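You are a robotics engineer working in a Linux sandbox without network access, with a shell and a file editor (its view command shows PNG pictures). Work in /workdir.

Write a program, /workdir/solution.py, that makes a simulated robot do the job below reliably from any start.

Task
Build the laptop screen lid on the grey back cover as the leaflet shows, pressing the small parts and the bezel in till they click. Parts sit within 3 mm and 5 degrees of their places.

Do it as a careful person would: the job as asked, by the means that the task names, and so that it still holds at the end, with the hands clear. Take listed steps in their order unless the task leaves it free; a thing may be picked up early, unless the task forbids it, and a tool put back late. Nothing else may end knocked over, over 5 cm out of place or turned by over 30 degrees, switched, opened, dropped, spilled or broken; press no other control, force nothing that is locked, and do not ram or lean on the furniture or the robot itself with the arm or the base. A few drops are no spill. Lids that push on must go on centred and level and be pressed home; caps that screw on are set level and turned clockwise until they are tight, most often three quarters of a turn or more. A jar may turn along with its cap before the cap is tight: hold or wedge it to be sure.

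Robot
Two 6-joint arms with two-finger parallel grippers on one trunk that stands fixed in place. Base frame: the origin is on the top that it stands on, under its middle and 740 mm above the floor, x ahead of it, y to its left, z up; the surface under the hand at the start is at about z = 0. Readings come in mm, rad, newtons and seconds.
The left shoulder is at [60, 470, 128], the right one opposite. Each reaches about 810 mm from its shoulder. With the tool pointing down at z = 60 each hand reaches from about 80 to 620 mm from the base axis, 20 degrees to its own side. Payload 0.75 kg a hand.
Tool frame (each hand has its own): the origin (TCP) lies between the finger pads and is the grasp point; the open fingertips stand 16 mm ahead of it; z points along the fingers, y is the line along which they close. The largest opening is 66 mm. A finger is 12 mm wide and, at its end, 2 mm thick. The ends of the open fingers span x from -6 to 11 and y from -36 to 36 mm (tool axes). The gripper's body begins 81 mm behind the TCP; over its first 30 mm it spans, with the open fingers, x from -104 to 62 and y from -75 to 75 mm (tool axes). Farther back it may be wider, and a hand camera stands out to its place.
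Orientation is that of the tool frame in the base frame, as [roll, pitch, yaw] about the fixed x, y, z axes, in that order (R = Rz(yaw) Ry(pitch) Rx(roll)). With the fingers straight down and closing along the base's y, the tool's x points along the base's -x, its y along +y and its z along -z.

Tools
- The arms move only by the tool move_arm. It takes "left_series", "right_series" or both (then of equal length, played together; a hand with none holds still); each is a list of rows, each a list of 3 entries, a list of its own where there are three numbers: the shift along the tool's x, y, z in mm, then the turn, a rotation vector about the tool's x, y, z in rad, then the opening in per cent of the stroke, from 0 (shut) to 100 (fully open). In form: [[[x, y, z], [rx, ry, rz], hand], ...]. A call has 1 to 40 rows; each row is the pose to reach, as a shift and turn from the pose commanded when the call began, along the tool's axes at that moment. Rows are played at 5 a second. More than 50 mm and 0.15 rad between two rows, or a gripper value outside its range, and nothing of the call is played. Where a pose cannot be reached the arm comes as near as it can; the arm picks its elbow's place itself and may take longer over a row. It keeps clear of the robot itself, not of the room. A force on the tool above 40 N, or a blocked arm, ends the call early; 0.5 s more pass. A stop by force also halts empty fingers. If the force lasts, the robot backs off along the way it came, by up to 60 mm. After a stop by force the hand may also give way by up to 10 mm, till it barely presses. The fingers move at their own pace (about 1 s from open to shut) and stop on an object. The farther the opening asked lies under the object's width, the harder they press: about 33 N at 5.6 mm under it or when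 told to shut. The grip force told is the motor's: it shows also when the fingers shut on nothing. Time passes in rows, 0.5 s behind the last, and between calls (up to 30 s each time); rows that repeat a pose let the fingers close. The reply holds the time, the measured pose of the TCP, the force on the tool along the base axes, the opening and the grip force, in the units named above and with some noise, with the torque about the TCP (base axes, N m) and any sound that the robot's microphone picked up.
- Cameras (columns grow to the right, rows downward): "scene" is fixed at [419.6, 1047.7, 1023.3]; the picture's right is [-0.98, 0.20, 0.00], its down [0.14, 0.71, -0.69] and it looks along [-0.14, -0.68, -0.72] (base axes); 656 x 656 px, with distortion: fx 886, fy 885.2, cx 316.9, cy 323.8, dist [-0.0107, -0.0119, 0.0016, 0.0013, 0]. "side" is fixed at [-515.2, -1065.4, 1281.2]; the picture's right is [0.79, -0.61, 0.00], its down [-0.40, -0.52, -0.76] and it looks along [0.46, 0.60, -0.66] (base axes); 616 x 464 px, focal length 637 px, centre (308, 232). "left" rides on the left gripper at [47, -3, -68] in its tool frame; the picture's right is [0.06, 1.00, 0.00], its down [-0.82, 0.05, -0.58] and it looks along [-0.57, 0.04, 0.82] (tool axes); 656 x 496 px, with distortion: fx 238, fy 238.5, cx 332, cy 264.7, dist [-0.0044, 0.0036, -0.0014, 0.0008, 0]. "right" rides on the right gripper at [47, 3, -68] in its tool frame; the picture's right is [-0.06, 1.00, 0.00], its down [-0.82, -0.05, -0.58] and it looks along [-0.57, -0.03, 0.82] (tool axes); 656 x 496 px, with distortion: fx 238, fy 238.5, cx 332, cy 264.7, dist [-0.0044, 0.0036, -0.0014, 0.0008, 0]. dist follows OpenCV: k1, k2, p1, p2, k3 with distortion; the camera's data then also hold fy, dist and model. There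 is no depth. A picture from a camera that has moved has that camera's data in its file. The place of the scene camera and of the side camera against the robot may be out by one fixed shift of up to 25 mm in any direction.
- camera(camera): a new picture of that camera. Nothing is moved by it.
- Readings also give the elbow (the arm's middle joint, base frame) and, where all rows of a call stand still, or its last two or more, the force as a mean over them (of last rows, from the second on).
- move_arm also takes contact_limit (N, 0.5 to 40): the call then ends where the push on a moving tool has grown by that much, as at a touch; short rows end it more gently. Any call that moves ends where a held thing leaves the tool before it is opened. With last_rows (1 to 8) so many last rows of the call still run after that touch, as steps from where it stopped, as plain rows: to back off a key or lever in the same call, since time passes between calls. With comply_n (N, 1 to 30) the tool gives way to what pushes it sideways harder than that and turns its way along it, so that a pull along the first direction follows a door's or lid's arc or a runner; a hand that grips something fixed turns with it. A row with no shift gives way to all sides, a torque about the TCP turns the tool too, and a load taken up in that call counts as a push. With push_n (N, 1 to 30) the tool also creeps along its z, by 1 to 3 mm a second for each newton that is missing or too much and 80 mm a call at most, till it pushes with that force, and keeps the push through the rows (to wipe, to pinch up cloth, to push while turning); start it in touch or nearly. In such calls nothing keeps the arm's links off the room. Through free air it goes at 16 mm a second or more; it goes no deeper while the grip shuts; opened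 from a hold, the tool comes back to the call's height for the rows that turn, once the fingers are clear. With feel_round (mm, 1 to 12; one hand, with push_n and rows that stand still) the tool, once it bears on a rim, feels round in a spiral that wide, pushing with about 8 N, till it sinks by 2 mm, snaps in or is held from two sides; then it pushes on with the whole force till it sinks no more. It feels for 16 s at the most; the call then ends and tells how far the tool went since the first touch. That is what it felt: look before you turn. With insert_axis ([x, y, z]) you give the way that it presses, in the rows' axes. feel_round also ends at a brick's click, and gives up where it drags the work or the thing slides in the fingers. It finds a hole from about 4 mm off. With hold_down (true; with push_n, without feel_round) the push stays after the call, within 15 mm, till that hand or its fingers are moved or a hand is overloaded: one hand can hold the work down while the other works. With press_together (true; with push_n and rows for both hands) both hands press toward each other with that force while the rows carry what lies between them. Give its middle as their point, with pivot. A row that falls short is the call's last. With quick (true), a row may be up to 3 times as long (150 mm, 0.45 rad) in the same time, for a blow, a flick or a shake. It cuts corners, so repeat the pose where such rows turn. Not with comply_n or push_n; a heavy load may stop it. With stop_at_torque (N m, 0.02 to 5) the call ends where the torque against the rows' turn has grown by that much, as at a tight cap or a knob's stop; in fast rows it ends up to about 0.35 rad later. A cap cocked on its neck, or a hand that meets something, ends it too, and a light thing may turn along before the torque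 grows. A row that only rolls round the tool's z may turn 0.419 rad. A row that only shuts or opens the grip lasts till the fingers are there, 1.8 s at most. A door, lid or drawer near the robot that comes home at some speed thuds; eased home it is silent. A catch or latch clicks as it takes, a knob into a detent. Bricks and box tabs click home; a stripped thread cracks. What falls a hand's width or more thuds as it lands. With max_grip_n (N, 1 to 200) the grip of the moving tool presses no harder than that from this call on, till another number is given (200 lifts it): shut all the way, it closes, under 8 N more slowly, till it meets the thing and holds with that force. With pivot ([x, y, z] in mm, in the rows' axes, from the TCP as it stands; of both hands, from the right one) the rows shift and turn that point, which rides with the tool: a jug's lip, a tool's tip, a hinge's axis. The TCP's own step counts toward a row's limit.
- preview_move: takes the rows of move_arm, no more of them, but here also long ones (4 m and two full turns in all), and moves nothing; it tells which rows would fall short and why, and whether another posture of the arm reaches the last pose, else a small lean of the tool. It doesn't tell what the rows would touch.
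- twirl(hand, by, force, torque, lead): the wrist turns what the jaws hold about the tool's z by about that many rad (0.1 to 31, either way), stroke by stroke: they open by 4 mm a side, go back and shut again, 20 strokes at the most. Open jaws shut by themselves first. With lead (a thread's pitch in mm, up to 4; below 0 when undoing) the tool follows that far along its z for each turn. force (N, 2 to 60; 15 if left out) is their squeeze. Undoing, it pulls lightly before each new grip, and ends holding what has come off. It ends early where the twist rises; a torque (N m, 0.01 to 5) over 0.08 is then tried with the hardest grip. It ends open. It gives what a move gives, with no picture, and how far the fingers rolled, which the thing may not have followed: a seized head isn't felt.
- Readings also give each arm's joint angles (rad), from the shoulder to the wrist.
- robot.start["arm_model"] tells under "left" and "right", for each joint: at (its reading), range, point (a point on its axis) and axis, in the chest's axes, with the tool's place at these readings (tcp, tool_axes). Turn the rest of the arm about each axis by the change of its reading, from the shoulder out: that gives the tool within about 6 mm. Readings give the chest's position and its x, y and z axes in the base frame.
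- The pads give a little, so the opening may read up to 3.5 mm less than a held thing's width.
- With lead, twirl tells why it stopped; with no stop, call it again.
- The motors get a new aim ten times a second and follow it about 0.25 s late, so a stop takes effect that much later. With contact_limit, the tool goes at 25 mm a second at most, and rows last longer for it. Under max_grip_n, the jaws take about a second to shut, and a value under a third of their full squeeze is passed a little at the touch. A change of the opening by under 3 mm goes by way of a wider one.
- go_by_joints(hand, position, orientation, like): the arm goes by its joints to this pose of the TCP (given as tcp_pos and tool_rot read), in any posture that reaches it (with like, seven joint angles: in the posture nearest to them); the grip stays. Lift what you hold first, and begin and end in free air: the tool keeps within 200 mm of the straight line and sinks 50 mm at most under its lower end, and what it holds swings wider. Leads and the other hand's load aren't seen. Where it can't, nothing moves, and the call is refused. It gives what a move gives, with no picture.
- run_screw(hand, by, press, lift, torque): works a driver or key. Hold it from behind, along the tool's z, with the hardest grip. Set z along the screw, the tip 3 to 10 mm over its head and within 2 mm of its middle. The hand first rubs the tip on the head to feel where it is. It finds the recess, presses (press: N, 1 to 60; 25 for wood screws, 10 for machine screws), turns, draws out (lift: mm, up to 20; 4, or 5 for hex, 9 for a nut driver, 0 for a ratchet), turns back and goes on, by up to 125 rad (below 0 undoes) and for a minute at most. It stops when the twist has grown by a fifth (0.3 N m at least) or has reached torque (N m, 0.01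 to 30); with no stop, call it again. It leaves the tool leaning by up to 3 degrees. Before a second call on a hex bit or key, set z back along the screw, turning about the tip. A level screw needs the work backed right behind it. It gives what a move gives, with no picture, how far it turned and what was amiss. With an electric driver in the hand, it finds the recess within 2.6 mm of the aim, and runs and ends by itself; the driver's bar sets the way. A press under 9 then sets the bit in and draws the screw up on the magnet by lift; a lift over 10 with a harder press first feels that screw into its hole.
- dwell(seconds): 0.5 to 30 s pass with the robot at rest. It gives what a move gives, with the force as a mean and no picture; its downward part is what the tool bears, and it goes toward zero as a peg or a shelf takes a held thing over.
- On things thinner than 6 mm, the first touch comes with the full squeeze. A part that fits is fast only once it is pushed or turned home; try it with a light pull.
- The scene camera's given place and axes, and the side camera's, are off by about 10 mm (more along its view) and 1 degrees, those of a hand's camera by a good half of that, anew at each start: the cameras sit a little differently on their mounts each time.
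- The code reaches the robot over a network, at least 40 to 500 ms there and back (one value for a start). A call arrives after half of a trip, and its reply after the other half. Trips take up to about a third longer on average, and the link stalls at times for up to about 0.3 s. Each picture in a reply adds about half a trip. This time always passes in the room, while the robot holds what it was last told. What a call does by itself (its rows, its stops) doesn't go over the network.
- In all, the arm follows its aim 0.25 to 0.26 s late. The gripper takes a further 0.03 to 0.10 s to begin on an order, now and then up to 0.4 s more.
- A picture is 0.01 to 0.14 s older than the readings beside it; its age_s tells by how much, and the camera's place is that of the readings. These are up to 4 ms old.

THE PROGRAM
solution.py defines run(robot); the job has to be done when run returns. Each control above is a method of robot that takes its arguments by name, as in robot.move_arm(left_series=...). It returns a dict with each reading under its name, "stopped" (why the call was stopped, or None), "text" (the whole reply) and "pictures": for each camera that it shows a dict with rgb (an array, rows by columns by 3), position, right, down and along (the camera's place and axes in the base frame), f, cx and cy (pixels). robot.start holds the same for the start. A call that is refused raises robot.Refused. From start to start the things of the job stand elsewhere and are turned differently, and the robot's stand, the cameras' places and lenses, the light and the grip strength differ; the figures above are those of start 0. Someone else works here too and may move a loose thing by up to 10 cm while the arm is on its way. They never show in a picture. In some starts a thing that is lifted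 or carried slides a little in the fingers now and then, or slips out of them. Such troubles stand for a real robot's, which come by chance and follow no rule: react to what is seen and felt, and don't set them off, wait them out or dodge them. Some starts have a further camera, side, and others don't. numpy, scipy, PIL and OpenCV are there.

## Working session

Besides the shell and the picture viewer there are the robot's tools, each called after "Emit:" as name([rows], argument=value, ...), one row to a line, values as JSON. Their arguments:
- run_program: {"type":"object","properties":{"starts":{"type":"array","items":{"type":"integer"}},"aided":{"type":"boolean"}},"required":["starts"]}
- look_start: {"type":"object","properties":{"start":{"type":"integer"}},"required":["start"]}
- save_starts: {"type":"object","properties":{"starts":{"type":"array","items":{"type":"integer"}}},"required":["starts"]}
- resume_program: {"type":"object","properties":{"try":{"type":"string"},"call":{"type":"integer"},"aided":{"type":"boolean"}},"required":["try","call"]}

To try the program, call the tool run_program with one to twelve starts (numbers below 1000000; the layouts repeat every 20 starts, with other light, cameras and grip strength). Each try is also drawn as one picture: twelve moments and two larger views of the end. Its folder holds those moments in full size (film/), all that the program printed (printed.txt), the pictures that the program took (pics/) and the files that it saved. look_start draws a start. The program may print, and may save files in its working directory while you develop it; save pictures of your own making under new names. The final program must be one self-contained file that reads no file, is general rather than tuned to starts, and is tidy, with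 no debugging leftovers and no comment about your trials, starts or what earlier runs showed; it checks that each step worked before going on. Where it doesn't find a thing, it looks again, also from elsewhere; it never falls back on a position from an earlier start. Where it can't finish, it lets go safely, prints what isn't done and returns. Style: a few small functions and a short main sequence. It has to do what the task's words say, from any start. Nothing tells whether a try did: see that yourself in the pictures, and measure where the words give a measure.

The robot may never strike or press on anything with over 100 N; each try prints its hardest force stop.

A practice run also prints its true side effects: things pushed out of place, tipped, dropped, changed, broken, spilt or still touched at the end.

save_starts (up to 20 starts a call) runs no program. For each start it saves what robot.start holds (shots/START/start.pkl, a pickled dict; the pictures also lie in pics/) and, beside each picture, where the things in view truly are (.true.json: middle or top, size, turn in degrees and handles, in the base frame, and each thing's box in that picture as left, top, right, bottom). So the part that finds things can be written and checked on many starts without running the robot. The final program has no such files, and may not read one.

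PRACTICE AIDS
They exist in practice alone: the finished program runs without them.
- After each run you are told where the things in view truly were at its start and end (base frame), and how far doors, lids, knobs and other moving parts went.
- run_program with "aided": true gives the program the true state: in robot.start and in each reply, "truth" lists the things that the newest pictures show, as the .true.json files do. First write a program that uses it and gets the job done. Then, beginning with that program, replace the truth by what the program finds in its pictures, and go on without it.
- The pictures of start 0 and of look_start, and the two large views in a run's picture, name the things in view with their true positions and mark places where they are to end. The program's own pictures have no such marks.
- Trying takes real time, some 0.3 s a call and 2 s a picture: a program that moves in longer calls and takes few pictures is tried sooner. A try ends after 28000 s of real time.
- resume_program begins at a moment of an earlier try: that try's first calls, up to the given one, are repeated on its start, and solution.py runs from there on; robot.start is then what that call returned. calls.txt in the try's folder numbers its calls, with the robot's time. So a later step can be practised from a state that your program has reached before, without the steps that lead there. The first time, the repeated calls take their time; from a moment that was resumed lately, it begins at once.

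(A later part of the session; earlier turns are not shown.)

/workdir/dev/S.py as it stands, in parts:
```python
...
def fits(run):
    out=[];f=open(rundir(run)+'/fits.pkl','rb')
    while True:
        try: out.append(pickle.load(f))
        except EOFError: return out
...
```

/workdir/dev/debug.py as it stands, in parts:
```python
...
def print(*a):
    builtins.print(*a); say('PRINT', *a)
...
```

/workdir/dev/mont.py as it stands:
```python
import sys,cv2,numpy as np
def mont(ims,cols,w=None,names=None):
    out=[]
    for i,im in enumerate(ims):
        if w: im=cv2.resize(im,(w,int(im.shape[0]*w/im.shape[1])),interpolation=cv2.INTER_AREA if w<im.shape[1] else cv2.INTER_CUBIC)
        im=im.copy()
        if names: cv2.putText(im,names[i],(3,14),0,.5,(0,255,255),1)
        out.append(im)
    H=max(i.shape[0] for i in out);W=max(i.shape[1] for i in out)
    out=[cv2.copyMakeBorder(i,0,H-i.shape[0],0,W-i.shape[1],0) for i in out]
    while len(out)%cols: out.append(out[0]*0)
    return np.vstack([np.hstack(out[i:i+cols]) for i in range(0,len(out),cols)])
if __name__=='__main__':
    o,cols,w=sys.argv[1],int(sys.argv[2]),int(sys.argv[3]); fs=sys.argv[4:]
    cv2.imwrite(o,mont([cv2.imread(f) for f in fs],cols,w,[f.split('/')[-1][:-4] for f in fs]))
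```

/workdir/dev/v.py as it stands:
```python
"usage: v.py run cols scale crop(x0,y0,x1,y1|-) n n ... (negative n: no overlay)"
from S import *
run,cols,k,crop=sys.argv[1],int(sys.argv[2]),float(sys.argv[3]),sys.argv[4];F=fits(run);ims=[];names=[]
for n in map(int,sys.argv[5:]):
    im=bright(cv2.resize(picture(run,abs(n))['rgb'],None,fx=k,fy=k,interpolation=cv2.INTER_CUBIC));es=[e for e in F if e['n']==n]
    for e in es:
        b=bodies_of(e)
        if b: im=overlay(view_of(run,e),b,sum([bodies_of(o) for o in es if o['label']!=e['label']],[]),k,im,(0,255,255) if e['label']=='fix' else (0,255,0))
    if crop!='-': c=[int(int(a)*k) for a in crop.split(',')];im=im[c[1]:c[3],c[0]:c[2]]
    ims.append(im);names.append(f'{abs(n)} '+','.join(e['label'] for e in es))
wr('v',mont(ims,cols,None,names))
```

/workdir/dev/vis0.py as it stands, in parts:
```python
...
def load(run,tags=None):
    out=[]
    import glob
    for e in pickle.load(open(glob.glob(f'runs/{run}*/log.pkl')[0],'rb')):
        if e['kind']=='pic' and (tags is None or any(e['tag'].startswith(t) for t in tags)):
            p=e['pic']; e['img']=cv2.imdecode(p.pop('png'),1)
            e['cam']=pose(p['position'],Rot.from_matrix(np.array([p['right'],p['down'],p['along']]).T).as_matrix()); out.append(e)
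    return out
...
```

```bash
cd /workdir && grep -n "=====" runs/014_start0/out.txt; awk '/===== catch/,0' runs/014_start0/out.txt | grep -vE "travel|loose" | cut -c1-170 | head -32
```

```text
157:[60 132s] ===== left hinge
208:[103 238s] ===== right hinge
247:[135 290s] ===== aerial
277:[159 332s] ===== aerial
323:[204 408s] ===== microphone
361:[235 470s] ===== webcam
395:[263 519s] ===== catch
[263 519s] ===== catch
[263 519s] == move catch right 1.1 grasp [ 0.  0.  4.  0. 20. 90.] from [ 210.8 -162.1   -0.2    0.    -0.   126.5] to [459.    6.    9.    0.    0.  177.9]
[267 533s]  fix right 267 0.69/68 [-0.7 -2.2 -0.5  0.   0.2 -0. ]
[267 533s]  see bezel 267 0.71/111 [-0.4 -0.7  0.3  0.   0.1  0. ] [  11.7 -357.6    9.6    0.5   -0.2   91. ]
[267 533s]  see catch 267 0.55/15 [ 0.   0.  -0.1 -0.   0.   0.5] [-150.9 -223.7   -0.2    0.    -0.   118.1]
[269 536s]  fix right 269 0.73/28 [-0.4  0.3 -0.6 -0.1  0.3 -0.3]
[269 536s]  see bezel 269 0.68/139 [-0.2 -0.  -0.   0.2 -0.1 -0. ] [  11.5 -357.6    9.5    0.4   -0.5   91. ]
[269 536s]  see catch 269 0.43/15 [ 0.2 -0.3 -0.1 -0.   0.1 -0.2] [-150.6 -224.    -0.3    0.1    0.   117.9]
[270 538s] at grasp [-0.9  0.5  0.1  0.3  0.2  0.7] bias [-0.2  1.7 -3.6  3.9  2.2 -1.9]
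[271 539s] width 7.8
[273 542s]  fix right 273 0.65/71 [ 0.3 -0.1  0.   0.1  0.   0. ]
[273 542s]  see catch 273 0.78/11 [ 0.7  0.3 -0.  -1.1  2.1 -0.3] [-150.1 -224.5   26.3    2.9    0.4  117.1]
[273 542s]  TRUE catch [-150. -222.   27.    0.    0.  117.] tilt 1 [27.0, 33.0] est-true [-0.1 -2.5 -0.7] cover [array([0., 0.])]
[276 554s]  fix right 276 0.49/348 [-0.5 -0.3  0.9  0.2 -0.1 -0.2]
[276 554s]  fix right 276 0.49/347 [-0.5 -0.3  1.   0.2 -0.1 -0.2]
[276 554s] PRINT catch: the lid does not show as it should
[280 571s] press 0 [-1.1 -2.8  0.1 -1.5  0.7 -0.6] [-1.3, -3.7, 4.3] 7.8
[281 573s] press 2 [-1.1 -2.7  0.1 -1.5  0.8 -0.7] [0.0, -2.4, 7.1] 7.8
[285 580s] == move catch right 1.1 grasp [ 0.  0.  4.  0. 20. 90.] from [ 209.5 -165.5   -0.1    1.5    1.   115.1] to [459.    6.    9.    0.    0.  177.9]
[287 582s]  fix right 287 0.67/86 [-0.7 -2.  -0.6  0.   0.3 -0.1]
[287 582s]  see bezel 287 0.74/150 [-0.3  0.4 -0.2  0.1  0.  -0. ] [  11.3 -357.2    9.3    0.4   -0.6   91. ]
[287 582s]  see catch 287 0.51/14 [ 0.3  0.1 -0.1  0.  -0.1 -0.2] [-153.  -228.6   -0.4   -0.1   -0.   116.8]
[291 587s]  fix right 291 0.60/14 [ 1.3 -1.7  0.2 -0.2 -0.3  0.6]
[291 587s]  see bezel 291 0.61/142 [ 0.2  0.1 -0.5  0.2 -0.   0. ] [  11.5 -357.1    8.9    0.4   -0.8   91. ]
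[291 587s]  see catch 291 0.52/18 [ 0.2  0.3 -0.1 -0.1  0.1 -1.7] [-152.8 -228.3   -0.5    0.     0.   115.1]
[293 590s] at grasp [-0.2  0.6  0.2  0.   0.1 -0.1] bias [ 1.9  1.  -2.  -0.2  0.1  3.8]
[294 591s] width 7.8
[296 593s]  fix right 296 0.67/71 [ 0.2 -0.6  0.1  0.1  0.1  0.1]
[296 593s]  see catch 296 0.78/7 [-0.  -0.  -0.  -0.8  2.   0.4] [-153.1 -229.    27.     2.4   -0.3  115.5]
[296 593s]  TRUE catch [-153. -227.   27.    0.    0.  115.] tilt 0 [27.0, 34.0] est-true [-0.1 -2.  -0. ] cover [array([0., 0.])]
[299 605s]  fix right 299 0.50/328 [-0.7 -0.3  1.   0.1 -0.2 -0.3]
[299 605s]  fix right 299 0.49/326 [-0.7 -0.3  1.   0.2 -0.2 -0.3]
```

```bash
cd /workdir && export OMP_NUM_THREADS=1; python3 dev/v.py 014_start0 1 2 - 276; for s in 0 2 3 8; do echo start $s; grep " fix " runs/014_start$s/out.txt | awk '{split($6,a,"/"); if (a[2]>60) print a[1]}' | sort -n | awk '{v[NR]=$1} END{print NR, v[1], v[int(NR*.05)+1], v[int(NR*.25)], v[int(NR/2)], v[int(NR*.75)], v[NR]}'; done
```

```text
start 0
98 0.43 0.47 0.52 0.64 0.71 0.81
start 2
57 0.46 0.50 0.59 0.67 0.71 0.78
start 3
123 0.36 0.46 0.52 0.58 0.68 0.79
start 8
87 0.52 0.56 0.61 0.68 0.73 0.82
```

View /workdir/view/v.png

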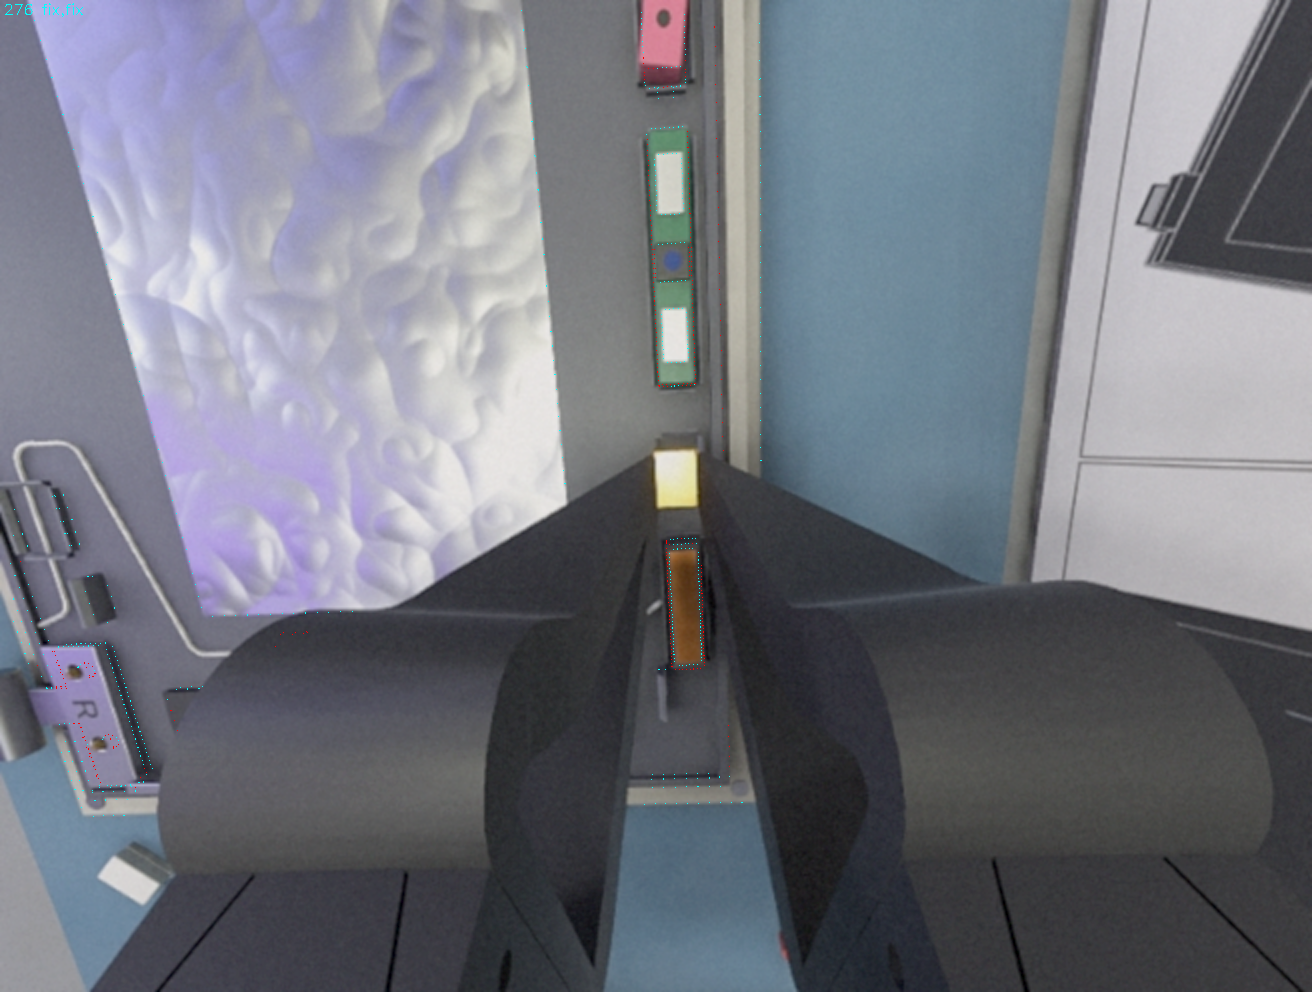

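```bash
cd /workdir && export OMP_NUM_THREADS=1; python3 dev/v.py 014_start0 2 5 0,210,130,430 276 -276; python3 - <<'E'
import sys; sys.path.insert(0,'dev')
from S import *
for r in ('014_start0','014_start2','014_start3','014_start8'):
    for side in ('left','right'):
        p=json.load(open(f'runs/{r}/pics/000_{side}.json')); print(r,side,{k:p[k] for k in p if k in('f','fy','cx','cy','dist','model')})
E
```

```text
014_start0 left {'f': 238.0, 'cx': 332.0, 'cy': 264.7, 'fy': 238.5, 'dist': [-0.0044, 0.0036, -0.0014, 0.0008, 0], 'model': 'radial'}
014_start0 right {'f': 238.0, 'cx': 332.0, 'cy': 264.7, 'fy': 238.5, 'dist': [-0.0044, 0.0036, -0.0014, 0.0008, 0], 'model': 'radial'}
014_start2 left {'f': 238.0, 'cx': 332.0, 'cy': 264.7, 'fy': 238.5, 'dist': [-0.0044, 0.0036, -0.0014, 0.0008, 0], 'model': 'radial'}
014_start2 right {'f': 238.0, 'cx': 332.0, 'cy': 264.7, 'fy': 238.5, 'dist': [-0.0044, 0.0036, -0.0014, 0.0008, 0], 'model': 'radial'}
014_start3 left {'f': 238.0, 'cx': 332.0, 'cy': 264.7, 'fy': 238.5, 'dist': [-0.0044, 0.0036, -0.0014, 0.0008, 0], 'model': 'radial'}
014_start3 right {'f': 238.0, 'cx': 332.0, 'cy': 264.7, 'fy': 238.5, 'dist': [-0.0044, 0.0036, -0.0014, 0.0008, 0], 'model': 'radial'}
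014_start8 left {'f': 238.0, 'cx': 332.0, 'cy': 264.7, 'fy': 238.5, 'dist': [-0.0044, 0.0036, -0.0014, 0.0008, 0], 'model': 'radial'}
014_start8 right {'f': 238.0, 'cx': 332.0, 'cy': 264.7, 'fy': 238.5, 'dist': [-0.0044, 0.0036, -0.0014, 0.0008, 0], 'model': 'radial'}
```

View /workdir/view/v.png

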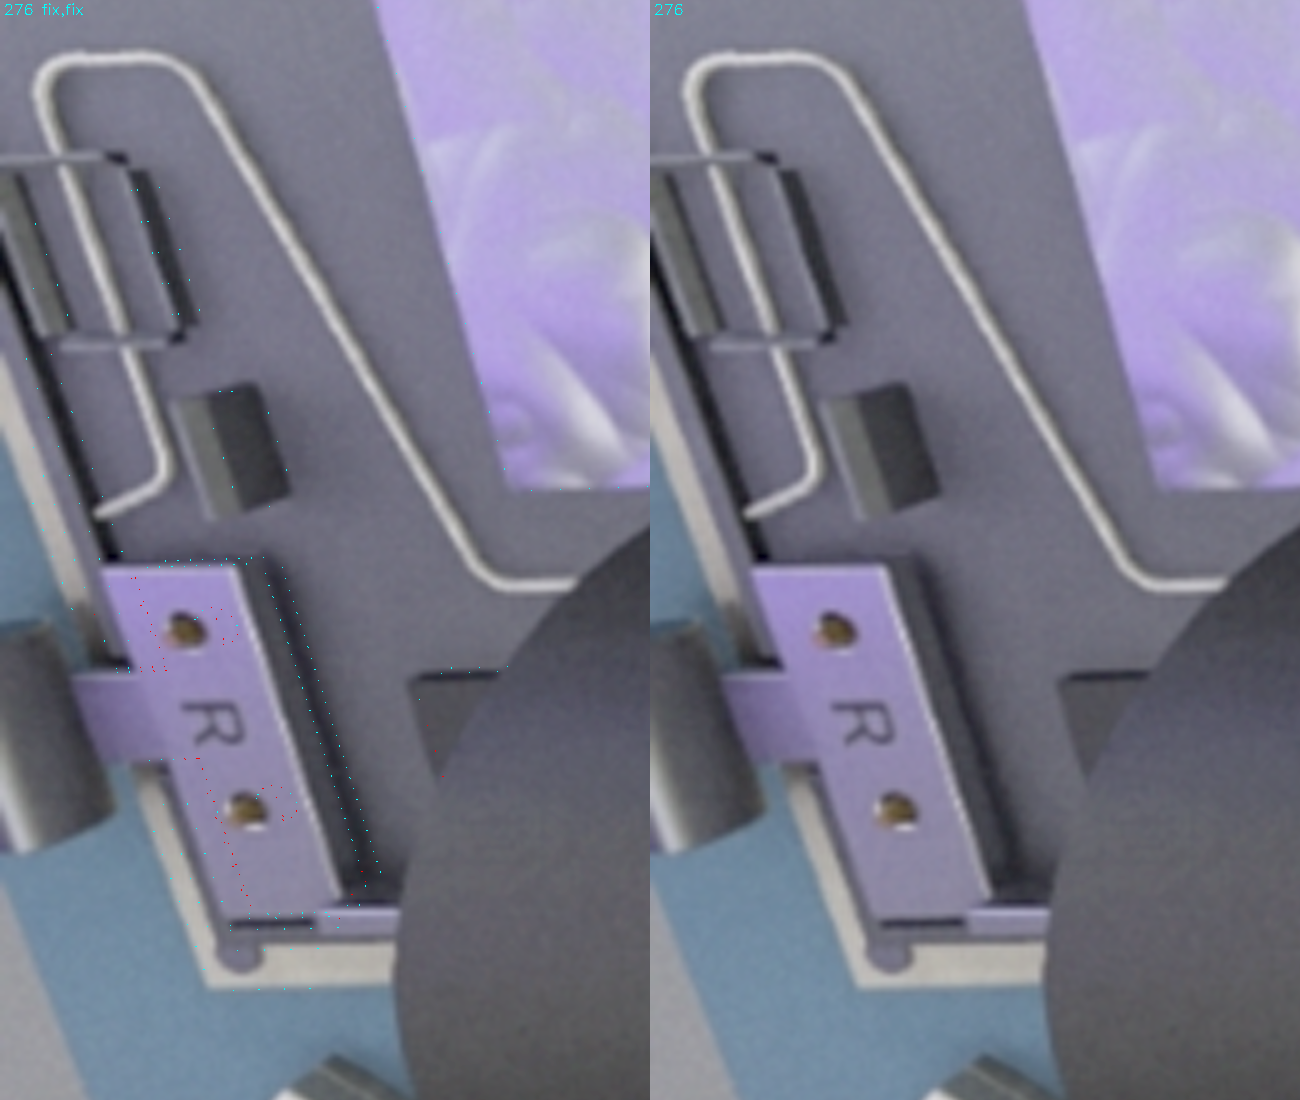

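```bash
cd /workdir && grep -n "=====" runs/014_start2/out.txt; grep -n -B22 -A6 "force limit\|stopped" runs/014_start2/out.txt | grep -vE "loose" | cut -c1-230 | head -50
```

```text
144:[60 137s] ===== left hinge
178:[93 214s] ===== right hinge
209:[115 257s] ===== aerial
239-[150 313s]  fix left 150 0.55/246 [-1.6  0.4 -2.  -0.2  0.8 -0.2]
240-[150 313s]  see aerial 150 0.57/55 [-0.4  1.  -0.3 -2.8  1.   0.9] [77.9 95.6 10.4 -3.9  2.3  0.6]
241-[150 313s] miss [-1.3  2.8  0.1  3.8 -2.3 -0.7]
242-[150 313s]  TRUE aerial [ 78.  96.   8.   0.   0. 180.] tilt 18 [8.0, 18.0] est-true [-0.1 -0.4  2.4] cover [array([1., 0.])]
243-[155 318s]  fix left 155 0.63/242 [ 2.3 -1.   1.5  0.1 -0.5 -0. ]
244-[155 318s]  see aerial 155 0.60/55 [-0.1 -0.1 -0.3 -2.3  1.   0.6] [78.8 97.6 12.2 -2.9  0.7  0.6]
245-[155 318s] miss [-3.3  2.2 -2.   2.7 -0.8 -0.6]
246-[155 318s]  TRUE aerial [ 77.  99.   9.   0.   0. 180.] tilt 16 [9.0, 19.0] est-true [ 1.8 -1.4  3.2] cover [array([0., 0.])]
247-[162 327s]  fix left 162 0.60/232 [ 0.3 -0.5  0.2  0.8 -0.3 -0.4]
248-[162 327s]  see aerial 162 0.59/55 [-0.1 -0.1 -0.2 -1.7  0.7  0.3] [75.9 99.4 11.8 -1.5 -0.4  0.1]
249-[162 327s] miss [-0.8  1.2 -1.7  1.2  0.3 -0.1]
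250-[162 327s]  TRUE aerial [ 74. 101.   8.   0.   0. 180.] tilt 15 [8.0, 19.0] est-true [ 1.9 -1.6  3.8] cover [array([0., 0.])]
251-[163 329s] press 0 [-16.2  13.2   2.3  -1.6  -0.4   0.1] [1.8, -2.4, 11.8] 7.9
252-[164 331s] press 3 [-16.2  12.9   2.2  -1.7  -0.3   0. ] [-3.8, 2.8, 12.8] 7.9
253-[165 333s] press 6 [-16.1  12.8   2.1  -1.7  -0.2   0. ] [-3.0, 4.8, 18.7] 7.9
254-[166 335s] press 10 [-16.2  12.7   2.   -1.9  -0.2   0.1] [1.6, -1.9, 28.6] 7.9
255-[167 338s] press 13 [-16.2  12.3   2.1  -2.1   0.    0.1] [-2.6, 2.3, 30.0] 7.9
256-[171 344s]  fix left 171 0.62/316 [ 0.5  0.4  0.6 -0.6  0.2  0.5]
257-[171 344s]  see aerial 171 0.51/54 [ 1.4 -1.1  8.6  1.2  0.   0. ] [92.5 84.1 17.6  1.2 -0.1  0. ]
258-[171 344s] SITS aerial 0.51 [ 1.4 -1.1  8.6  1.2  0.   0. ]
259-[171 344s]  TRUE aerial [  67.  100.    9.    0.    0. -179.] tilt 6 [9.0, 19.0] est-true [ 25.5 -15.9   8.6] cover [array([0., 1.])]
260-[171 344s] travel left [452.5  37.8  34.1   0.   11.5  92.9] [20.]
261:[172 346s]   TEXT stopped in row 5 (left hand): the force on the tool passed its limit at 46 N (the readings are from after the stop); the commanded pose is now the measured one
262:[172 346s] PRINT aerial: the left arm was stopped: stopped in row 5 (left hand): the force on the tool passed its limit at 46 N (the readings are from after the stop); the commanded pose is now the measured one
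263:[173 347s]   TEXT stopped in row 5 (left hand): the force on the tool passed its limit at 44 N (the readings are from after the stop); the commanded pose is now the measured one
264:[173 347s] PRINT the left arm was stopped: stopped in row 5 (left hand): the force on the tool passed its limit at 44 N (the readings are from after the stop); the commanded pose is now the measured one
265-[173 347s] PRINT not fitted: aerial, aerial, microphone, webcam, catch, clip, clip, panel, bezel, cap, cap, bumper, bumper
266-[173 347s] END {'snap': 1} real 555 cpu 64
```

```bash
cd /workdir && sed -n 144,238p runs/014_start2/out.txt | grep -vE "loose|see bezel|see panel" | sed 's/cover \[array(\(.*\))\]/\1/' | cut -c1-150; cat runs/014_start2/printed.txt | tail -3 | cut -c1-200
```

```text
[60 137s] ===== left hinge
[60 137s] == move left hinge left 0.9 grasp [-20.5   0.    2.5   0.    0.  180. ] from [507.  129.1  -0.1  -0.    0.  -87.8] to [271.6  55.6   9.    0
[60 137s] travel right [ 275.  -470.   200.     0.     0.   -91.7] [102.]
[61 164s] travel left [506.2 149.6  42.4   0.   -0.   92.2] [34.]
[63 167s]  fix left 63 0.47/58 [ 0.6 -1.1 -0.3  0.2 -0.1 -0.2]
[63 167s]  see left hinge 63 0.84/169 [ 0.   0.  -0.3 -0.   0.2  0.1] [149.1 174.5  -1.2  -0.2  -0.  -90.6]
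[66 172s]  fix left 66 0.76/32 [-0.5 -0.2 -1.   0.3 -0.2  0.1]
[66 172s]  see left hinge 66 0.73/137 [ 0.2 -0.2  0.4  0.   0.2  0.1] [149.3 174.2  -0.8  -0.4   0.  -90.4]
[68 174s] at grasp [-0.4 -0.3 -0.3 -0.1  0.6  0. ] bias [ 0.   0.1  0.5 -1.2 -1.   0.3]
[69 176s] width 25.0
[71 178s]  fix left 71 0.66/64 [-0.  -0.3 -0.6 -0.1 -0.1  0. ]
[71 178s]  see left hinge 71 0.55/108 [-0.1  0.2  1.9 -2.4 -3.9  0.1] [148.  173.8  28.5   3.7  -3.  -90.3]
[71 178s]  TRUE left hinge [148. 175.  28.   0.   0. -90.] tilt 0 [28.0, 37.0] est-true [ 0.  -1.2  0.5] cover []
[71 178s] travel left [ 251.1   54.8   35.8    3.8   -2.7 -177.3] [15. 34.]
[74 190s]  fix left 74 0.50/129 [ 1.3 -0.6 -0.1  0.5 -0.1  0.4]
[74 190s]  fix left 74 0.50/130 [ 1.2 -0.7 -0.1  0.6 -0.2  0.4]
[74 190s]  see left hinge 74 0.68/133 [-0.5 -0.2 -1.8 -6.5  2.7  0.2] [-89.2 112.3  31.9  -5.8   3.1   0.5]
[74 190s] miss [  1.   -0.9 -14.9   5.5  -3.   -0.6]
[74 190s]  TRUE left hinge [-89. 113.  24.   0.   0.   0.] tilt 5 [24.0, 44.0] est-true [-0.2 -0.7  7.9] [0., 0.]
[81 200s]  fix left 81 0.63/140 [-0.2  0.8  0.  -0.5  0.  -0.2]
[81 200s]  see left hinge 81 0.77/149 [-0.   0.  -0.   0.2 -0.1 -0.1] [-88.4 112.2  16.4  -0.5  -0.   -0.2]
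[81 200s] miss [ 0.2 -0.8  0.6  0.1 -0.2  0.2]
[81 200s]  TRUE left hinge [-89.1 112.6  15.    0.    0.   -1. ] tilt 1 [15.0, 26.0] est-true [ 0.6 -0.4  1.4] [0., 0.]
[88 207s]  fix left 88 0.62/143 [-0.  -0.1 -0.1 -0.1 -0.  -0. ]
[88 207s]  see left hinge 88 0.78/153 [-0.   0.  -0.1  0.3  0.2  0. ] [-88.9 110.9  16.7  -0.7   0.2   0.2]
[88 207s] miss [ 0.6  0.6  0.3  0.3 -0.3 -0.2]
[88 207s]  TRUE left hinge [-89. 111.  16.   0.   0.   0.] tilt 1 [16.0, 26.0] est-true [ 0.1 -0.1  0.7] [0., 0.]
[89 210s]   TEXT heard: snap
[89 210s] press 0 [-0.8 -0.4  0.5 -0.   0.5  0.2] [-1.9, 3.2, 2.5] 25.0
[93 214s]  fix left 93 0.70/162 [-0.  -0.2  0.   0.  -0.1 -0.1]
[93 214s]  see left hinge 93 0.88/181 [-0.8 -0.5  0.3 -0.6 -0.   0. ] [-89.4 111.8   9.3  -0.6  -0.    0. ]
[93 214s] SITS left hinge 0.88 [-0.8 -0.5  0.3 -0.6 -0.   0. ]
[93 214s]  TRUE left hinge [-90. 112.   9.   0.   0.   0.] tilt 0 [9.0, 18.0] est-true [ 0.6 -0.2  0.3] [0., 0.]
[93 214s] ===== right hinge
[93 214s] == move right hinge right 2.9 grasp [-20.5   0.    2.5   0.    0.  180. ] from [ 524.2 -178.4    0.    -0.    -0.    92.7] to [ 283.  -168.5
[93 214s] travel left [275.  470.  200.    0.    0.  -91.7] [27.]
[94 219s] travel right [ 525.1 -198.9   42.5    0.     0.   -87.3] [29.]
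[96 223s]  fix right 96 0.55/101 [-0.5  0.7  0.2  0.1 -0.3  0.2]
[96 223s]  see right hinge 96 0.79/170 [ 0.  -0.  -0.   0.   0.2 -0. ] [ 151.1 -135.    -0.     0.2   -0.    90.1]
[100 228s]  fix right 100 0.61/63 [-0.7 -0.7 -0.5 -0.1 -0.2  0.1]
[100 228s]  see right hinge 100 0.73/147 [-0.6 -0.5  0.1 -0.  -0.   0. ] [ 150.5 -135.5    0.1    0.2   -0.    90.1]
[100 228s] at grasp [-0.4 -0.   0.2 -0.3  0.5  0.1] bias [ 0.   0.2  2.6 -0.1  0.5 -0.4]
[101 230s] width 25.0
[103 233s]  fix right 103 0.52/91 [ 0.6  0.5  0.5  0.1 -0.2  0. ]
[103 233s]  see right hinge 103 0.65/132 [-0.3 -0.  -0.  -0.1  1.2  0. ] [ 149.2 -135.5   26.9    1.2   -0.    90.2]
[103 233s]  TRUE right hinge [ 149. -136.   26.    0.    0.   90.] tilt 0 [26.0, 35.0] est-true [0.2 0.5 0.9] cover []
[103 233s] travel right [ 262.5 -169.8   36.3    1.2    0.3 -177.1] [25.]
[106 244s]  fix right 106 0.55/134 [-0.4  0.9  0.3 -0.4 -0.3 -0.2]
[106 244s]  see right hinge 106 0.74/152 [-0.1 -0.1 -0.4  2.1  1.  -0.2] [ -90.3 -112.2   33.4    1.8    0.5   -0.3]
[106 244s] miss [  2.2   1.1 -16.3  -1.3  -0.9   0.3]
[106 244s]  TRUE right hinge [ -90. -112.   33.    0.    0.    0.] tilt 1 [33.0, 43.0] est-true [-0.3 -0.2  0.4] [0., 0.]
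[109 248s]  fix right 109 0.52/122 [-0.  -0.3 -0.1  0.   0.1  0.1]
[109 248s]  see right hinge 109 0.72/145 [ 0.  -0.1  0.2 -0.6 -0.3 -0. ] [ -88.  -111.6   16.9   -0.1   -0.4   -0.1]
[109 248s] miss [-0.1  0.3  0.2  0.6  0.2  0.1]
[109 248s]  TRUE right hinge [ -88.1 -111.6   15.     0.     0.     1. ] tilt 3 [15.0, 28.0] est-true [0.1 0.  1.9] [0., 0.]
[110 251s] press 0 [-0.5 -1.2  0.6 -1.1  0.1 -0.1] [-0.7, -0.5, 2.4] 25.0
[111 253s] press 1.5 [-0.6 -1.4  0.1 -1.2  0.1 -0.1] [-0.2, 0.0, 2.1] 25.0
[115 257s]  fix right 115 0.57/146 [-0.6  0.9  0.1 -0.2 -0.2 -0.1]
[115 257s]  see right hinge 115 0.88/185 [-0.6  0.1  1.4  0.9 -0.1  1.3] [ -89.2 -112.    10.4    0.9   -0.1    1.3]
[115 257s] SITS right hinge 0.88 [-0.6  0.1  1.4  0.9 -0.1  1.3]
[115 257s]  TRUE right hinge [ -89.1 -113.2   10.     0.     0.     2. ] tilt 0 [10.0, 19.0] est-true [-0.1  1.2  0.4] [0., 0.]
[115 257s] ===== aerial
[115 257s] == move aerial left 0.4 grasp [ 0.   0.   3.3  0.  10.  90. ] from [366.4 143.9  -0.1   0.    0.  102.7] to [452.5  37.8   9.    0.    0.  
[115 257s] travel right [ 275.  -470.   200.     0.     0.    91.7] [26.]
[116 262s] travel left [ 366.4  143.9   43.2    0.    10.  -167.3] [27.]
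[118 265s]  fix left 118 0.55/194 [ 0.7  1.3  0.2  0.  -0.4 -0.1]
[118 265s]  see aerial 118 0.55/74 [-0.1 -0.2 -0.2  0.  -0.2  0.1] [ 10.4 195.1  -0.7  -0.2  -0.   99.7]
[121 269s]  fix left 121 0.46/69 [ 0.3  0.2  0.2  0.2  0.4 -0.2]
[121 269s]  see aerial 121 0.59/90 [-0.4 -0.5 -0.6  0.1 -0.4  0.3] [ 10.  194.6  -1.2  -0.6  -0.  100. ]
[122 271s] at grasp [-0.7 -0.9  0.   0.5  0.  -0. ] bias [-0.9 -0.6  0.3  1.6  1.5 -1.6]
[123 272s] width 7.9
[125 275s]  fix left 125 0.55/118 [ 0.4 -0.3 -0.2  0.   0.3  0.1]
[125 275s]  see aerial 125 0.87/65 [-0.3 -0.2  0.2  0.4 -2.  -0.5] [  9.6 195.5  26.2  -2.2   0.3  99.7]
[125 275s]  TRUE aerial [  9. 196.  27.   0.   0. -80.] tilt 1 [27.0, 34.0] est-true [ 0.6 -0.5 -0.8] [0., 0.]
[125 275s] travel left [452.7  36.4  37.1  -0.1   8.   93.4] [27.]
[128 286s]  fix left 128 0.58/173 [ 0.7  0.2  0.5 -0.1 -0.2 -0.1]
[128 286s]  see aerial 128 0.73/55 [-0.1 -0.1  0.2 -0.3  0.   0. ] [91.2 86.  34.6 -0.  -0.2 -0.2]
[128 286s] miss [  0.5  -1.2 -21.1  -0.2  -0.1   0.2]
[128 286s]  TRUE aerial [ 91.  86.  34.   0.   0. 180.] tilt 3 [34.0, 43.0] est-true [0.2 0.  0.6] [0., 0.]
[136 296s]  fix left 136 0.75/125 [-0.3  0.2  0.4 -0.2 -0.   0.2]
[136 296s]  see aerial 136 0.54/43 [ 0.  -1.3  0.   0.2 -0.  -0.1] [90.8 83.6 13.1 -0.7 -0.6  0.2]
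[136 296s] miss [ 0.8  1.2  0.4  0.5  0.4 -0.2]
[136 296s]  TRUE aerial [ 91.  84.  13.   0.   0. 180.] tilt 2 [13.0, 21.0] est-true [-0.2 -0.4  0.1] [0., 0.]
[143 304s]  fix left 143 0.76/122 [-0.  -0.4 -0.3  0.1 -0.1 -0.1]
[143 304s]  see aerial 143 0.42/35 [ 0.1  0.7  0.2  4.   0.1 -0. ] [92.5 85.  13.7  3.7 -1.2 -0.1]
[143 304s]  see aerial 143 0.56/56 [  2.   -1.4   2.8  -4.4 -19.    0.1] [ 94.4  83.6  16.5  -1.9 -19.9   1. ]
[143 304s] miss [-14.   10.1  -5.    0.5  19.8  -0.7]
[143 304s]  TRUE aerial [ 93.  85.  13.   0.   0. 180.] tilt 3 [13.0, 21.0] est-true [ 1.4 -1.4  3.5] [0., 0.]
aerial: the left arm was stopped: stopped in row 5 (left hand): the force on the tool passed its limit at 46 N (the readings are from after the stop); the commanded pose is now the measured one
the left arm was stopped: stopped in row 5 (left hand): the force on the tool passed its limit at 44 N (the readings are from after the stop); the commanded pose is now the measured one
not fitted: aerial, aerial, microphone, webcam, catch, clip, clip, panel, bezel, cap, cap, bumper, bumper
```

```bash
cd /workdir && cat > dev/f.sh <<'E'
#!/bin/bash
# f.sh RUN from_call to_call [extra exclude regex]
awk -v a=$2 -v b=$3 '{c=substr($1,2)+0; if (c>=a && c<=b) print}' /workdir/runs/$1/out.txt | grep -vE "${4:-NOTHING}" | sed -E 's/cover \[array\((.*)\)\]/\1/; s/cover \[\]//; s/ +/ /g; s/\[ /[/g; s/ \]/]/g; s/\. / /g; s/\.\]/]/g; s/ [0-9]+s\]/]/; s/\[0., 0\]$//; s/\(the readings are from after the stop\); the commanded pose is now the measured one//' | cut -c1-200
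E
chmod +x dev/f.sh; grep -E "=====|PRINT|TEXT" runs/014_start8/out.txt | cut -c1-140 | head -30
```

```text
[60 132s] ===== left hinge
[84 198s] ===== right hinge
[128 262s]   TEXT heard: snap
[132 267s] ===== aerial
[196 352s] PRINT aerial: the aerial does not sit in its seat
[198 355s] PRINT aerial: the aerial is not where it was seen
[248 424s] PRINT aerial: the aerial could not be lined up
[287 496s]   TEXT heard: snap
[289 499s] ===== aerial
[427 761s] PRINT aerial: no aerial was found
[527 958s] PRINT aerial: no aerial was found
[580 1067s]   TEXT heard: thud, thud
[632 1175s] PRINT aerial: no aerial was found
[638 1195s] PRINT aerial: the bezel is not where it was seen
[690 1309s] PRINT aerial: the bezel cannot be set aside
[690 1309s] PRINT aerial: the bezel cannot be set aside
[690 1309s] PRINT aerial: the bezel cannot be set aside
[690 1309s] PRINT aerial: the bezel cannot be set aside
[691 1324s] PRINT not fitted: aerial, microphone, webcam, catch, clip, clip, panel, bezel, cap, cap, bumper, bumper
```

```bash
cd /workdir && dev/f.sh 014_start8 132 292 "loose|see bezel|see panel|travel| fix "
```

```text
[132] see right hinge 132 0.88/155 [-0.7 0.5 -0 1.4 -0.4 0.2] [-89.3 -111.7 9 1.4 -0.3 0.2]
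[132] SITS right hinge 0.88 [-0.7 0.5 -0 1.4 -0.4 0.2]
[132] TRUE right hinge [-89.1 -112.6 9 0 0 1] tilt 0 [9.0, 18.0] est-true [-0.3 0.9 -0] 
[132] ===== aerial
[132] == move aerial right 0.0 grasp [0 0 2.6 0 0 90] from [105.1 -164.5 -0.1 -0 0 68.1] to [442.1 -84 9 0 0 178.8]
[134] see aerial 134 0.73/84 [0 0 -0.1 -0.1 -0.2 0] [-245.4 -173.3 -0.3 -0.3 -0 69.7]
[138] see aerial 138 0.76/114 [-0.3 0.1 0.2 -0.1 -0.2 0.1] [-245.6 -173.1 -0.1 -0.6 -0 69.8]
[140] at grasp [-0.5 -0.3 0.2 -0 -0 -0] bias [-0 2 0.3 0.4 0.8 2.4]
[141] width 7.8
[143] see aerial 143 0.84/62 [0.5 -0.1 0.2 -0.4 -0.7 -0.1] [-246.3 -175.5 26.4 -1.2 0.5 69.4]
[143] TRUE aerial [-245 -177 26 0 0 -111] tilt 0 [26.0, 33.0] est-true [-1.3 1.5 0.4] 
[146] see aerial 146 0.65/49 [0.2 0.1 0.2 0.1 -1.1 0.4] [90.6 -86.4 35.1 -0.1 1.1 -179.8]
[146] miss [1.1 1.5 -21.6 0.1 0.8 -0.2]
[146] TRUE aerial [91 -86 34 0 0 0] tilt 2 [34.0, 42.0] est-true [-0.4 -0.4 1.1] 
[154] see aerial 154 0.43/34 [0.6 0.8 0.2 -4 0.2 -1.5] [91.5 -84.9 11.2 4.2 -0.7 178.5]
[154] see aerial 154 0.63/65 [0.4 2.1 3.5 4.4 -3.1 0.8] [91.8 -82.8 14.7 -0.3 2.1 179.2]
[154] miss [-0.2 -2 -1.1 0 1.9 0.8]
[154] TRUE aerial [91 -86 11 0 0 -1] tilt 3 [11.0, 19.0] est-true [0.8 3.2 3.7] 
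[161] see aerial 161 0.66/68 [0.1 0.2 0.3 0.5 -0.5 -0.3] [91.8 -83 13.7 0.4 1.5 -179.9]
[161] miss [-0.1 -1.8 -0.1 0.6 1.2 -0.1]
[161] TRUE aerial [91 -87 10 0 0 0] tilt 4 [10.0, 18.0] est-true [0.8 4 3.7] 
[168] see aerial 168 0.49/47 [0.3 -0.9 0.2 3.7 -1.6 -0.3] [91.5 -86.7 14.1 -2.6 2.9 179.6]
[168] miss [0.3 1.8 -0.5 -2.3 2.7 0.4]
[168] TRUE aerial [90 -89 10 0 0 0] tilt 5 [10.0, 19.0] est-true [1.5 2.3 4.1] 
[175] see aerial 175 0.46/46 [0.1 1.3 0.2 -2.6 -0.9 0.8] [91.9 -82.9 14.5 1.5 1.4 -179.2]
[175] miss [-0.2 -2 -0.9 1.8 1.1 -0.7]
[175] TRUE aerial [90 -87 9 0 0 1] tilt 8 [9.0, 19.0] est-true [1.9 4.1 5.5] 
[182] see aerial 182 0.49/44 [0.2 -0.9 0.2 3.1 -1.6 -0.2] [92 -86 14.5 -3.4 2.3 179.6]
[182] miss [-0.3 1.2 -0.9 -3.1 2.1 0.3]
[182] TRUE aerial [90 -89 9 0 0 0] tilt 8 [9.0, 18.0] est-true [2 3 5.5] 
[187] see aerial 187 0.47/40 [0.1 0.1 0.1 1.4 -2 -0.5] [91.7 -85 13.8 -2.5 1.2 179.5]
[187] miss [0 0.2 -0.3 -2.2 1 0.5]
[187] TRUE aerial [90 -88 8 0 0 0] tilt 11 [8.0, 19.0] est-true [1.7 3 5.8] 
[188] press 0 [0.4 0.2 4.8 2.6 -1.3 -0.5] [-3.6, -3.8, 5.5] 7.8
[189] press 3 [0.2 0.6 4.5 2.7 -1.4 -0.5] [-4.8, -4.0, 9.3] 7.8
[190] press 6 [0.3 0.8 4.3 2.7 -1.3 -0.5] [3.1, 2.5, 16.3] 7.8
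[191] press 10 [0.3 0.9 4.2 2.7 -1.1 -0.5] [3.2, 2.3, 24.1] 7.8
[192] press 13 [0.3 1 4.1 2.9 -1.3 -0.6] [4.9, 2.8, 29.6] 7.8
[196] see aerial 196 0.38/59 [-2.9 -0.4 3.6 -0.8 -0.6 2] [91.2 -85.3 9 0 0 180]
[196] SITS aerial 0.38 [0 0 0 0 0 0]
[196] TRUE aerial [89 -88 11 0 0 3] tilt 0 [11.0, 17.0] est-true [2.2 2.7 -2] [1., -1]
[196] PRINT aerial: the aerial does not sit in its seat
[196] == move aerial right 7.2 grasp [0 0 2.6 0 0 90] from [442.1 -84 9 0 0 178.8] to [442.1 -84 9 0 0 178.8]
[198] see aerial 198 0.29/36 [-3.2 2.8 0 0.1 0 2.7] [91.2 -85.3 9 0 0 180]
[198] PRINT aerial: the aerial is not where it was seen
[198] == move aerial left 0.0 grasp [0 0 2.6 0 0 90] from [171.7 273.5 -0.1 -0 -0 101.2] to [445.6 86.6 9 0 0 -1.2]
[201] see aerial 201 0.74/86 [-0 -0 -0.2 0.1 -0.3 0.1] [-187.2 266.6 -0.7 -0.5 -0 103]
[204] see aerial 204 0.75/113 [-0.3 -0.1 0.1 0.1 -0.3 0.1] [-187.6 266.5 -0.7 -0.8 -0 103.2]
[204] at grasp [-0.8 0.2 -0.5 0 -0.3 0.3] bias [0 1.5 0.4 -0.6 0.1 1.3]
[205] width 7.8
[207] see aerial 207 0.79/57 [0.5 0.1 0.2 0.5 -0.6 -0.5] [-187.8 266.5 26.7 -1.3 -0.8 102.1]
[207] TRUE aerial [-188 266 27 0 0 102] tilt 0 [27.0, 34.0] est-true [0.2 0.5 -0.3] [1., -1]
[210] see aerial 210 0.78/70 [0.2 -0.2 0.3 -0.4 -1.7 0.1] [91 85.9 33.9 -0.7 -1.6 -0]
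[210] miss [0.7 -1.1 -20.3 0.5 1.4 0.1]
[210] TRUE aerial [91 85 33 0 0 0] tilt 2 [33.0, 41.0] est-true [0 0.9 0.9] [1., -1]
[218] see aerial 218 0.51/48 [-0 -0.1 0 -0.1 -0.2 -0] [90.6 85.9 10.2 -0.4 -0.6 0]
[218] miss [1 -1.1 3.4 0.2 0.4 -0]
[218] TRUE aerial [91 85 9 0 0 0] tilt 3 [9.0, 17.0] est-true [-0.4 0.9 1.2] [0., -1]
[220] see aerial 220 0.53/51 [-0 -0.9 0.2 4 -0.4 0.4] [91.9 83.7 14.1 3.9 -1 0.2]
[220] miss [-0.2 1.1 -0.5 -4.1 0.8 -0.2]
[220] TRUE aerial [92 84 14 0 0 0] tilt 3 [14.0, 22.0] est-true [-0.1 -0.3 0.1] 
[224] see aerial 224 0.47/47 [0.1 -0.1 0.2 0.5 -1.3 1.2] [91.9 83.9 13.5 0.5 -2 0.8]
[224] miss [-0.2 1 0.1 -0.7 1.8 -0.8]
[224] TRUE aerial [92 85 13 0 0 0] tilt 3 [13.0, 21.0] est-true [-0.1 -1.1 0.5] 
[228] see aerial 228 0.32/40 [-0.2 0.1 0 0.4 -1.2 1.8] [92.4 84.6 14.1 -0.5 -0.9 -0.1]
[228] see aerial 228 0.60/52 [0.7 0.6 0.3 -5.8 -4.6 -1.4] [93.1 85.1 14.4 -6.2 -5.7 -1.2]
[228] miss [-1.4 -0.3 -0.8 6.2 5.2 1.5]
[228] TRUE aerial [92 86 13 0 0 -1] tilt 5 [13.0, 22.0] est-true [1.1 -0.9 1.4] 
[235] see aerial 235 0.67/58 [0.1 -0 0 -0 -0.4 -0] [92.6 83.8 18.6 -1.5 0.2 0.2]
[235] miss [-0.8 1 -5 1.3 -0.4 -0.2]
[235] TRUE aerial [92 85 18 0 0 1] tilt 9 [18.0, 26.0] est-true [0.6 -1.2 0.6] 
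[242] see aerial 242 0.61/53 [-0.1 -0 0 -0.1 0.2 0] [90.8 86 18 -1.3 0.8 -0]
[242] miss [0.9 -1.2 -4.4 1.1 -1.1 0]
[242] TRUE aerial [90 87 17 0 0 0] tilt 10 [17.0, 26.0] est-true [0.8 -1 1] 
[248] PRINT aerial: the aerial could not be lined up
[252] press 0 [-1.8 0.9 1.6 1.5 1.2 0.3] [-2.1, 3.0, 10.7] 7.8
[253] press 2 [-1.5 0.4 1.6 1.6 1.2 0.3] [-2.5, 3.3, 10.5] 7.8
[257] == move aerial left 0.0 grasp [0 0 2.6 0 0 90] from [169.8 273.6 1 0.1 -2 102] to [445.6 86.6 9 0 0 -1.2]
[259] see aerial 259 0.73/85 [-0 0 -0.2 0.1 -0.3 0] [-189.1 265.9 -0.7 -0.4 -0 103.6]
[262] see aerial 262 0.74/112 [0.1 -0.4 0.1 0.1 -0.4 0.3] [-189 265.5 -0.7 -0.8 -0 103.9]
[262] at grasp [-0.3 0.1 -0.4 -0.2 -0.3 0.4] bias [-0.3 4 -6.1 -1.2 6.1 -2.7]
[263] width 7.8
[265] see aerial 265 0.78/56 [-0.1 -0 0.2 0.3 -0.8 -0] [-189 266.1 29.3 -1.7 -0.8 103.6]
[265] TRUE aerial [-189 266 30 0 0 104] tilt 0 [30.0, 36.0] est-true [-0 0.1 -0.7] 
[268] see aerial 268 0.77/56 [0 -0.2 0.3 -0.4 -0.2 -0.3] [91 85.2 32.6 -0.2 -0 -0.2]
[268] miss [0.7 -0.3 -19 -0 -0.2 0.2]
[268] TRUE aerial [91 85 33 0 0 0] tilt 2 [33.0, 40.0] est-true [0 0.2 -0.4] 
[273] see aerial 273 0.51/37 [-0 -0 0 -0 -0.2 0.1] [92.2 85.1 13.9 -0.2 -0.7 -0]
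[273] miss [-0.5 -0.2 -0.4 0 0.5 0]
[273] TRUE aerial [92 85 14 0 0 1] tilt 2 [14.0, 21.0] est-true [0.2 0.1 -0.1] 
[274] press 0 [0.1 0.7 0.7 0.2 -0.3 -0.1] [-4.3, 3.1, 1.5] 7.8
[275] press 3 [0.4 0.3 0.3 0.1 -0.4 -0.1] [-3.1, 3.1, 6.9] 7.8
[276] press 6 [0.5 -0.1 0.2 0.1 -0.4 -0.1] [1.5, -0.5, 15.3] 7.8
[277] press 10 [0.7 -0.3 0.3 0.1 -0.3 -0.1] [-4.1, 3.0, 21.6] 7.8
[278] press 13 [1.5 -0.7 0.2 0.1 -0.3 -0.1] [-1.2, 1.1, 27.8] 7.8
[282] see aerial 282 0.52/68 [0.2 -1.7 3.6 0.2 0.1 2] [91.5 83.6 12.6 0.2 0.1 2]
[282] SITS aerial 0.52 [0.2 -1.7 3.6 0.2 0.1 2]
[282] TRUE aerial [92 85 10 0 0 1] tilt 0 [10.0, 17.0] est-true [-0.5 -1.4 2.6] 
[287] TEXT heard: snap
[287] poke [91.2 85.3 15.1] 0 [-0.1 -0.5 1.9 -0.1 -0.6 0.2] [1.5, -1.4, 5.5]
[289] ===== aerial
```

```bash
cd /workdir && ls runs/014_start2 runs/014_start2/film | head -40; tail -8 runs/014_start2/calls.txt; export OMP_NUM_THREADS=1; python3 dev/v.py 014_start2 2 1 - 162 171; python3 - <<'E'
import sys; sys.path.insert(0,'dev')
from S import *
for e in fits('014_start2'):
    if e['n'] in(162,171) and e['label']=='fix': print(e['joints'].round(2).tolist())
E
```

```text
runs/014_start2:
calls.txt
check.pkl
film
film.png
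fits.pkl
out.txt
pics
printed.txt
solution.py

runs/014_start2/film:
00_0s.png
01_19s.png
02_32s.png
03_63s.png
04_92s.png
05_119s.png
06_137s.png
07_187s.png
08_223s.png
09_271s.png
10_302s.png
11_347s.png
166 335.4 s move_arm
167 337.6 s move_arm
168 338.7 s move_arm
169 340.4 s move_arm
170 343.5 s move_arm
171 343.6 s camera
172 345.7 s move_arm
173 347.2 s move_arm
[-0.75, 1.14, 0.35, -0.24, 1.83, -2.42]
[-0.71, 1.13, 0.41, -0.27, 1.94, -2.45]
```

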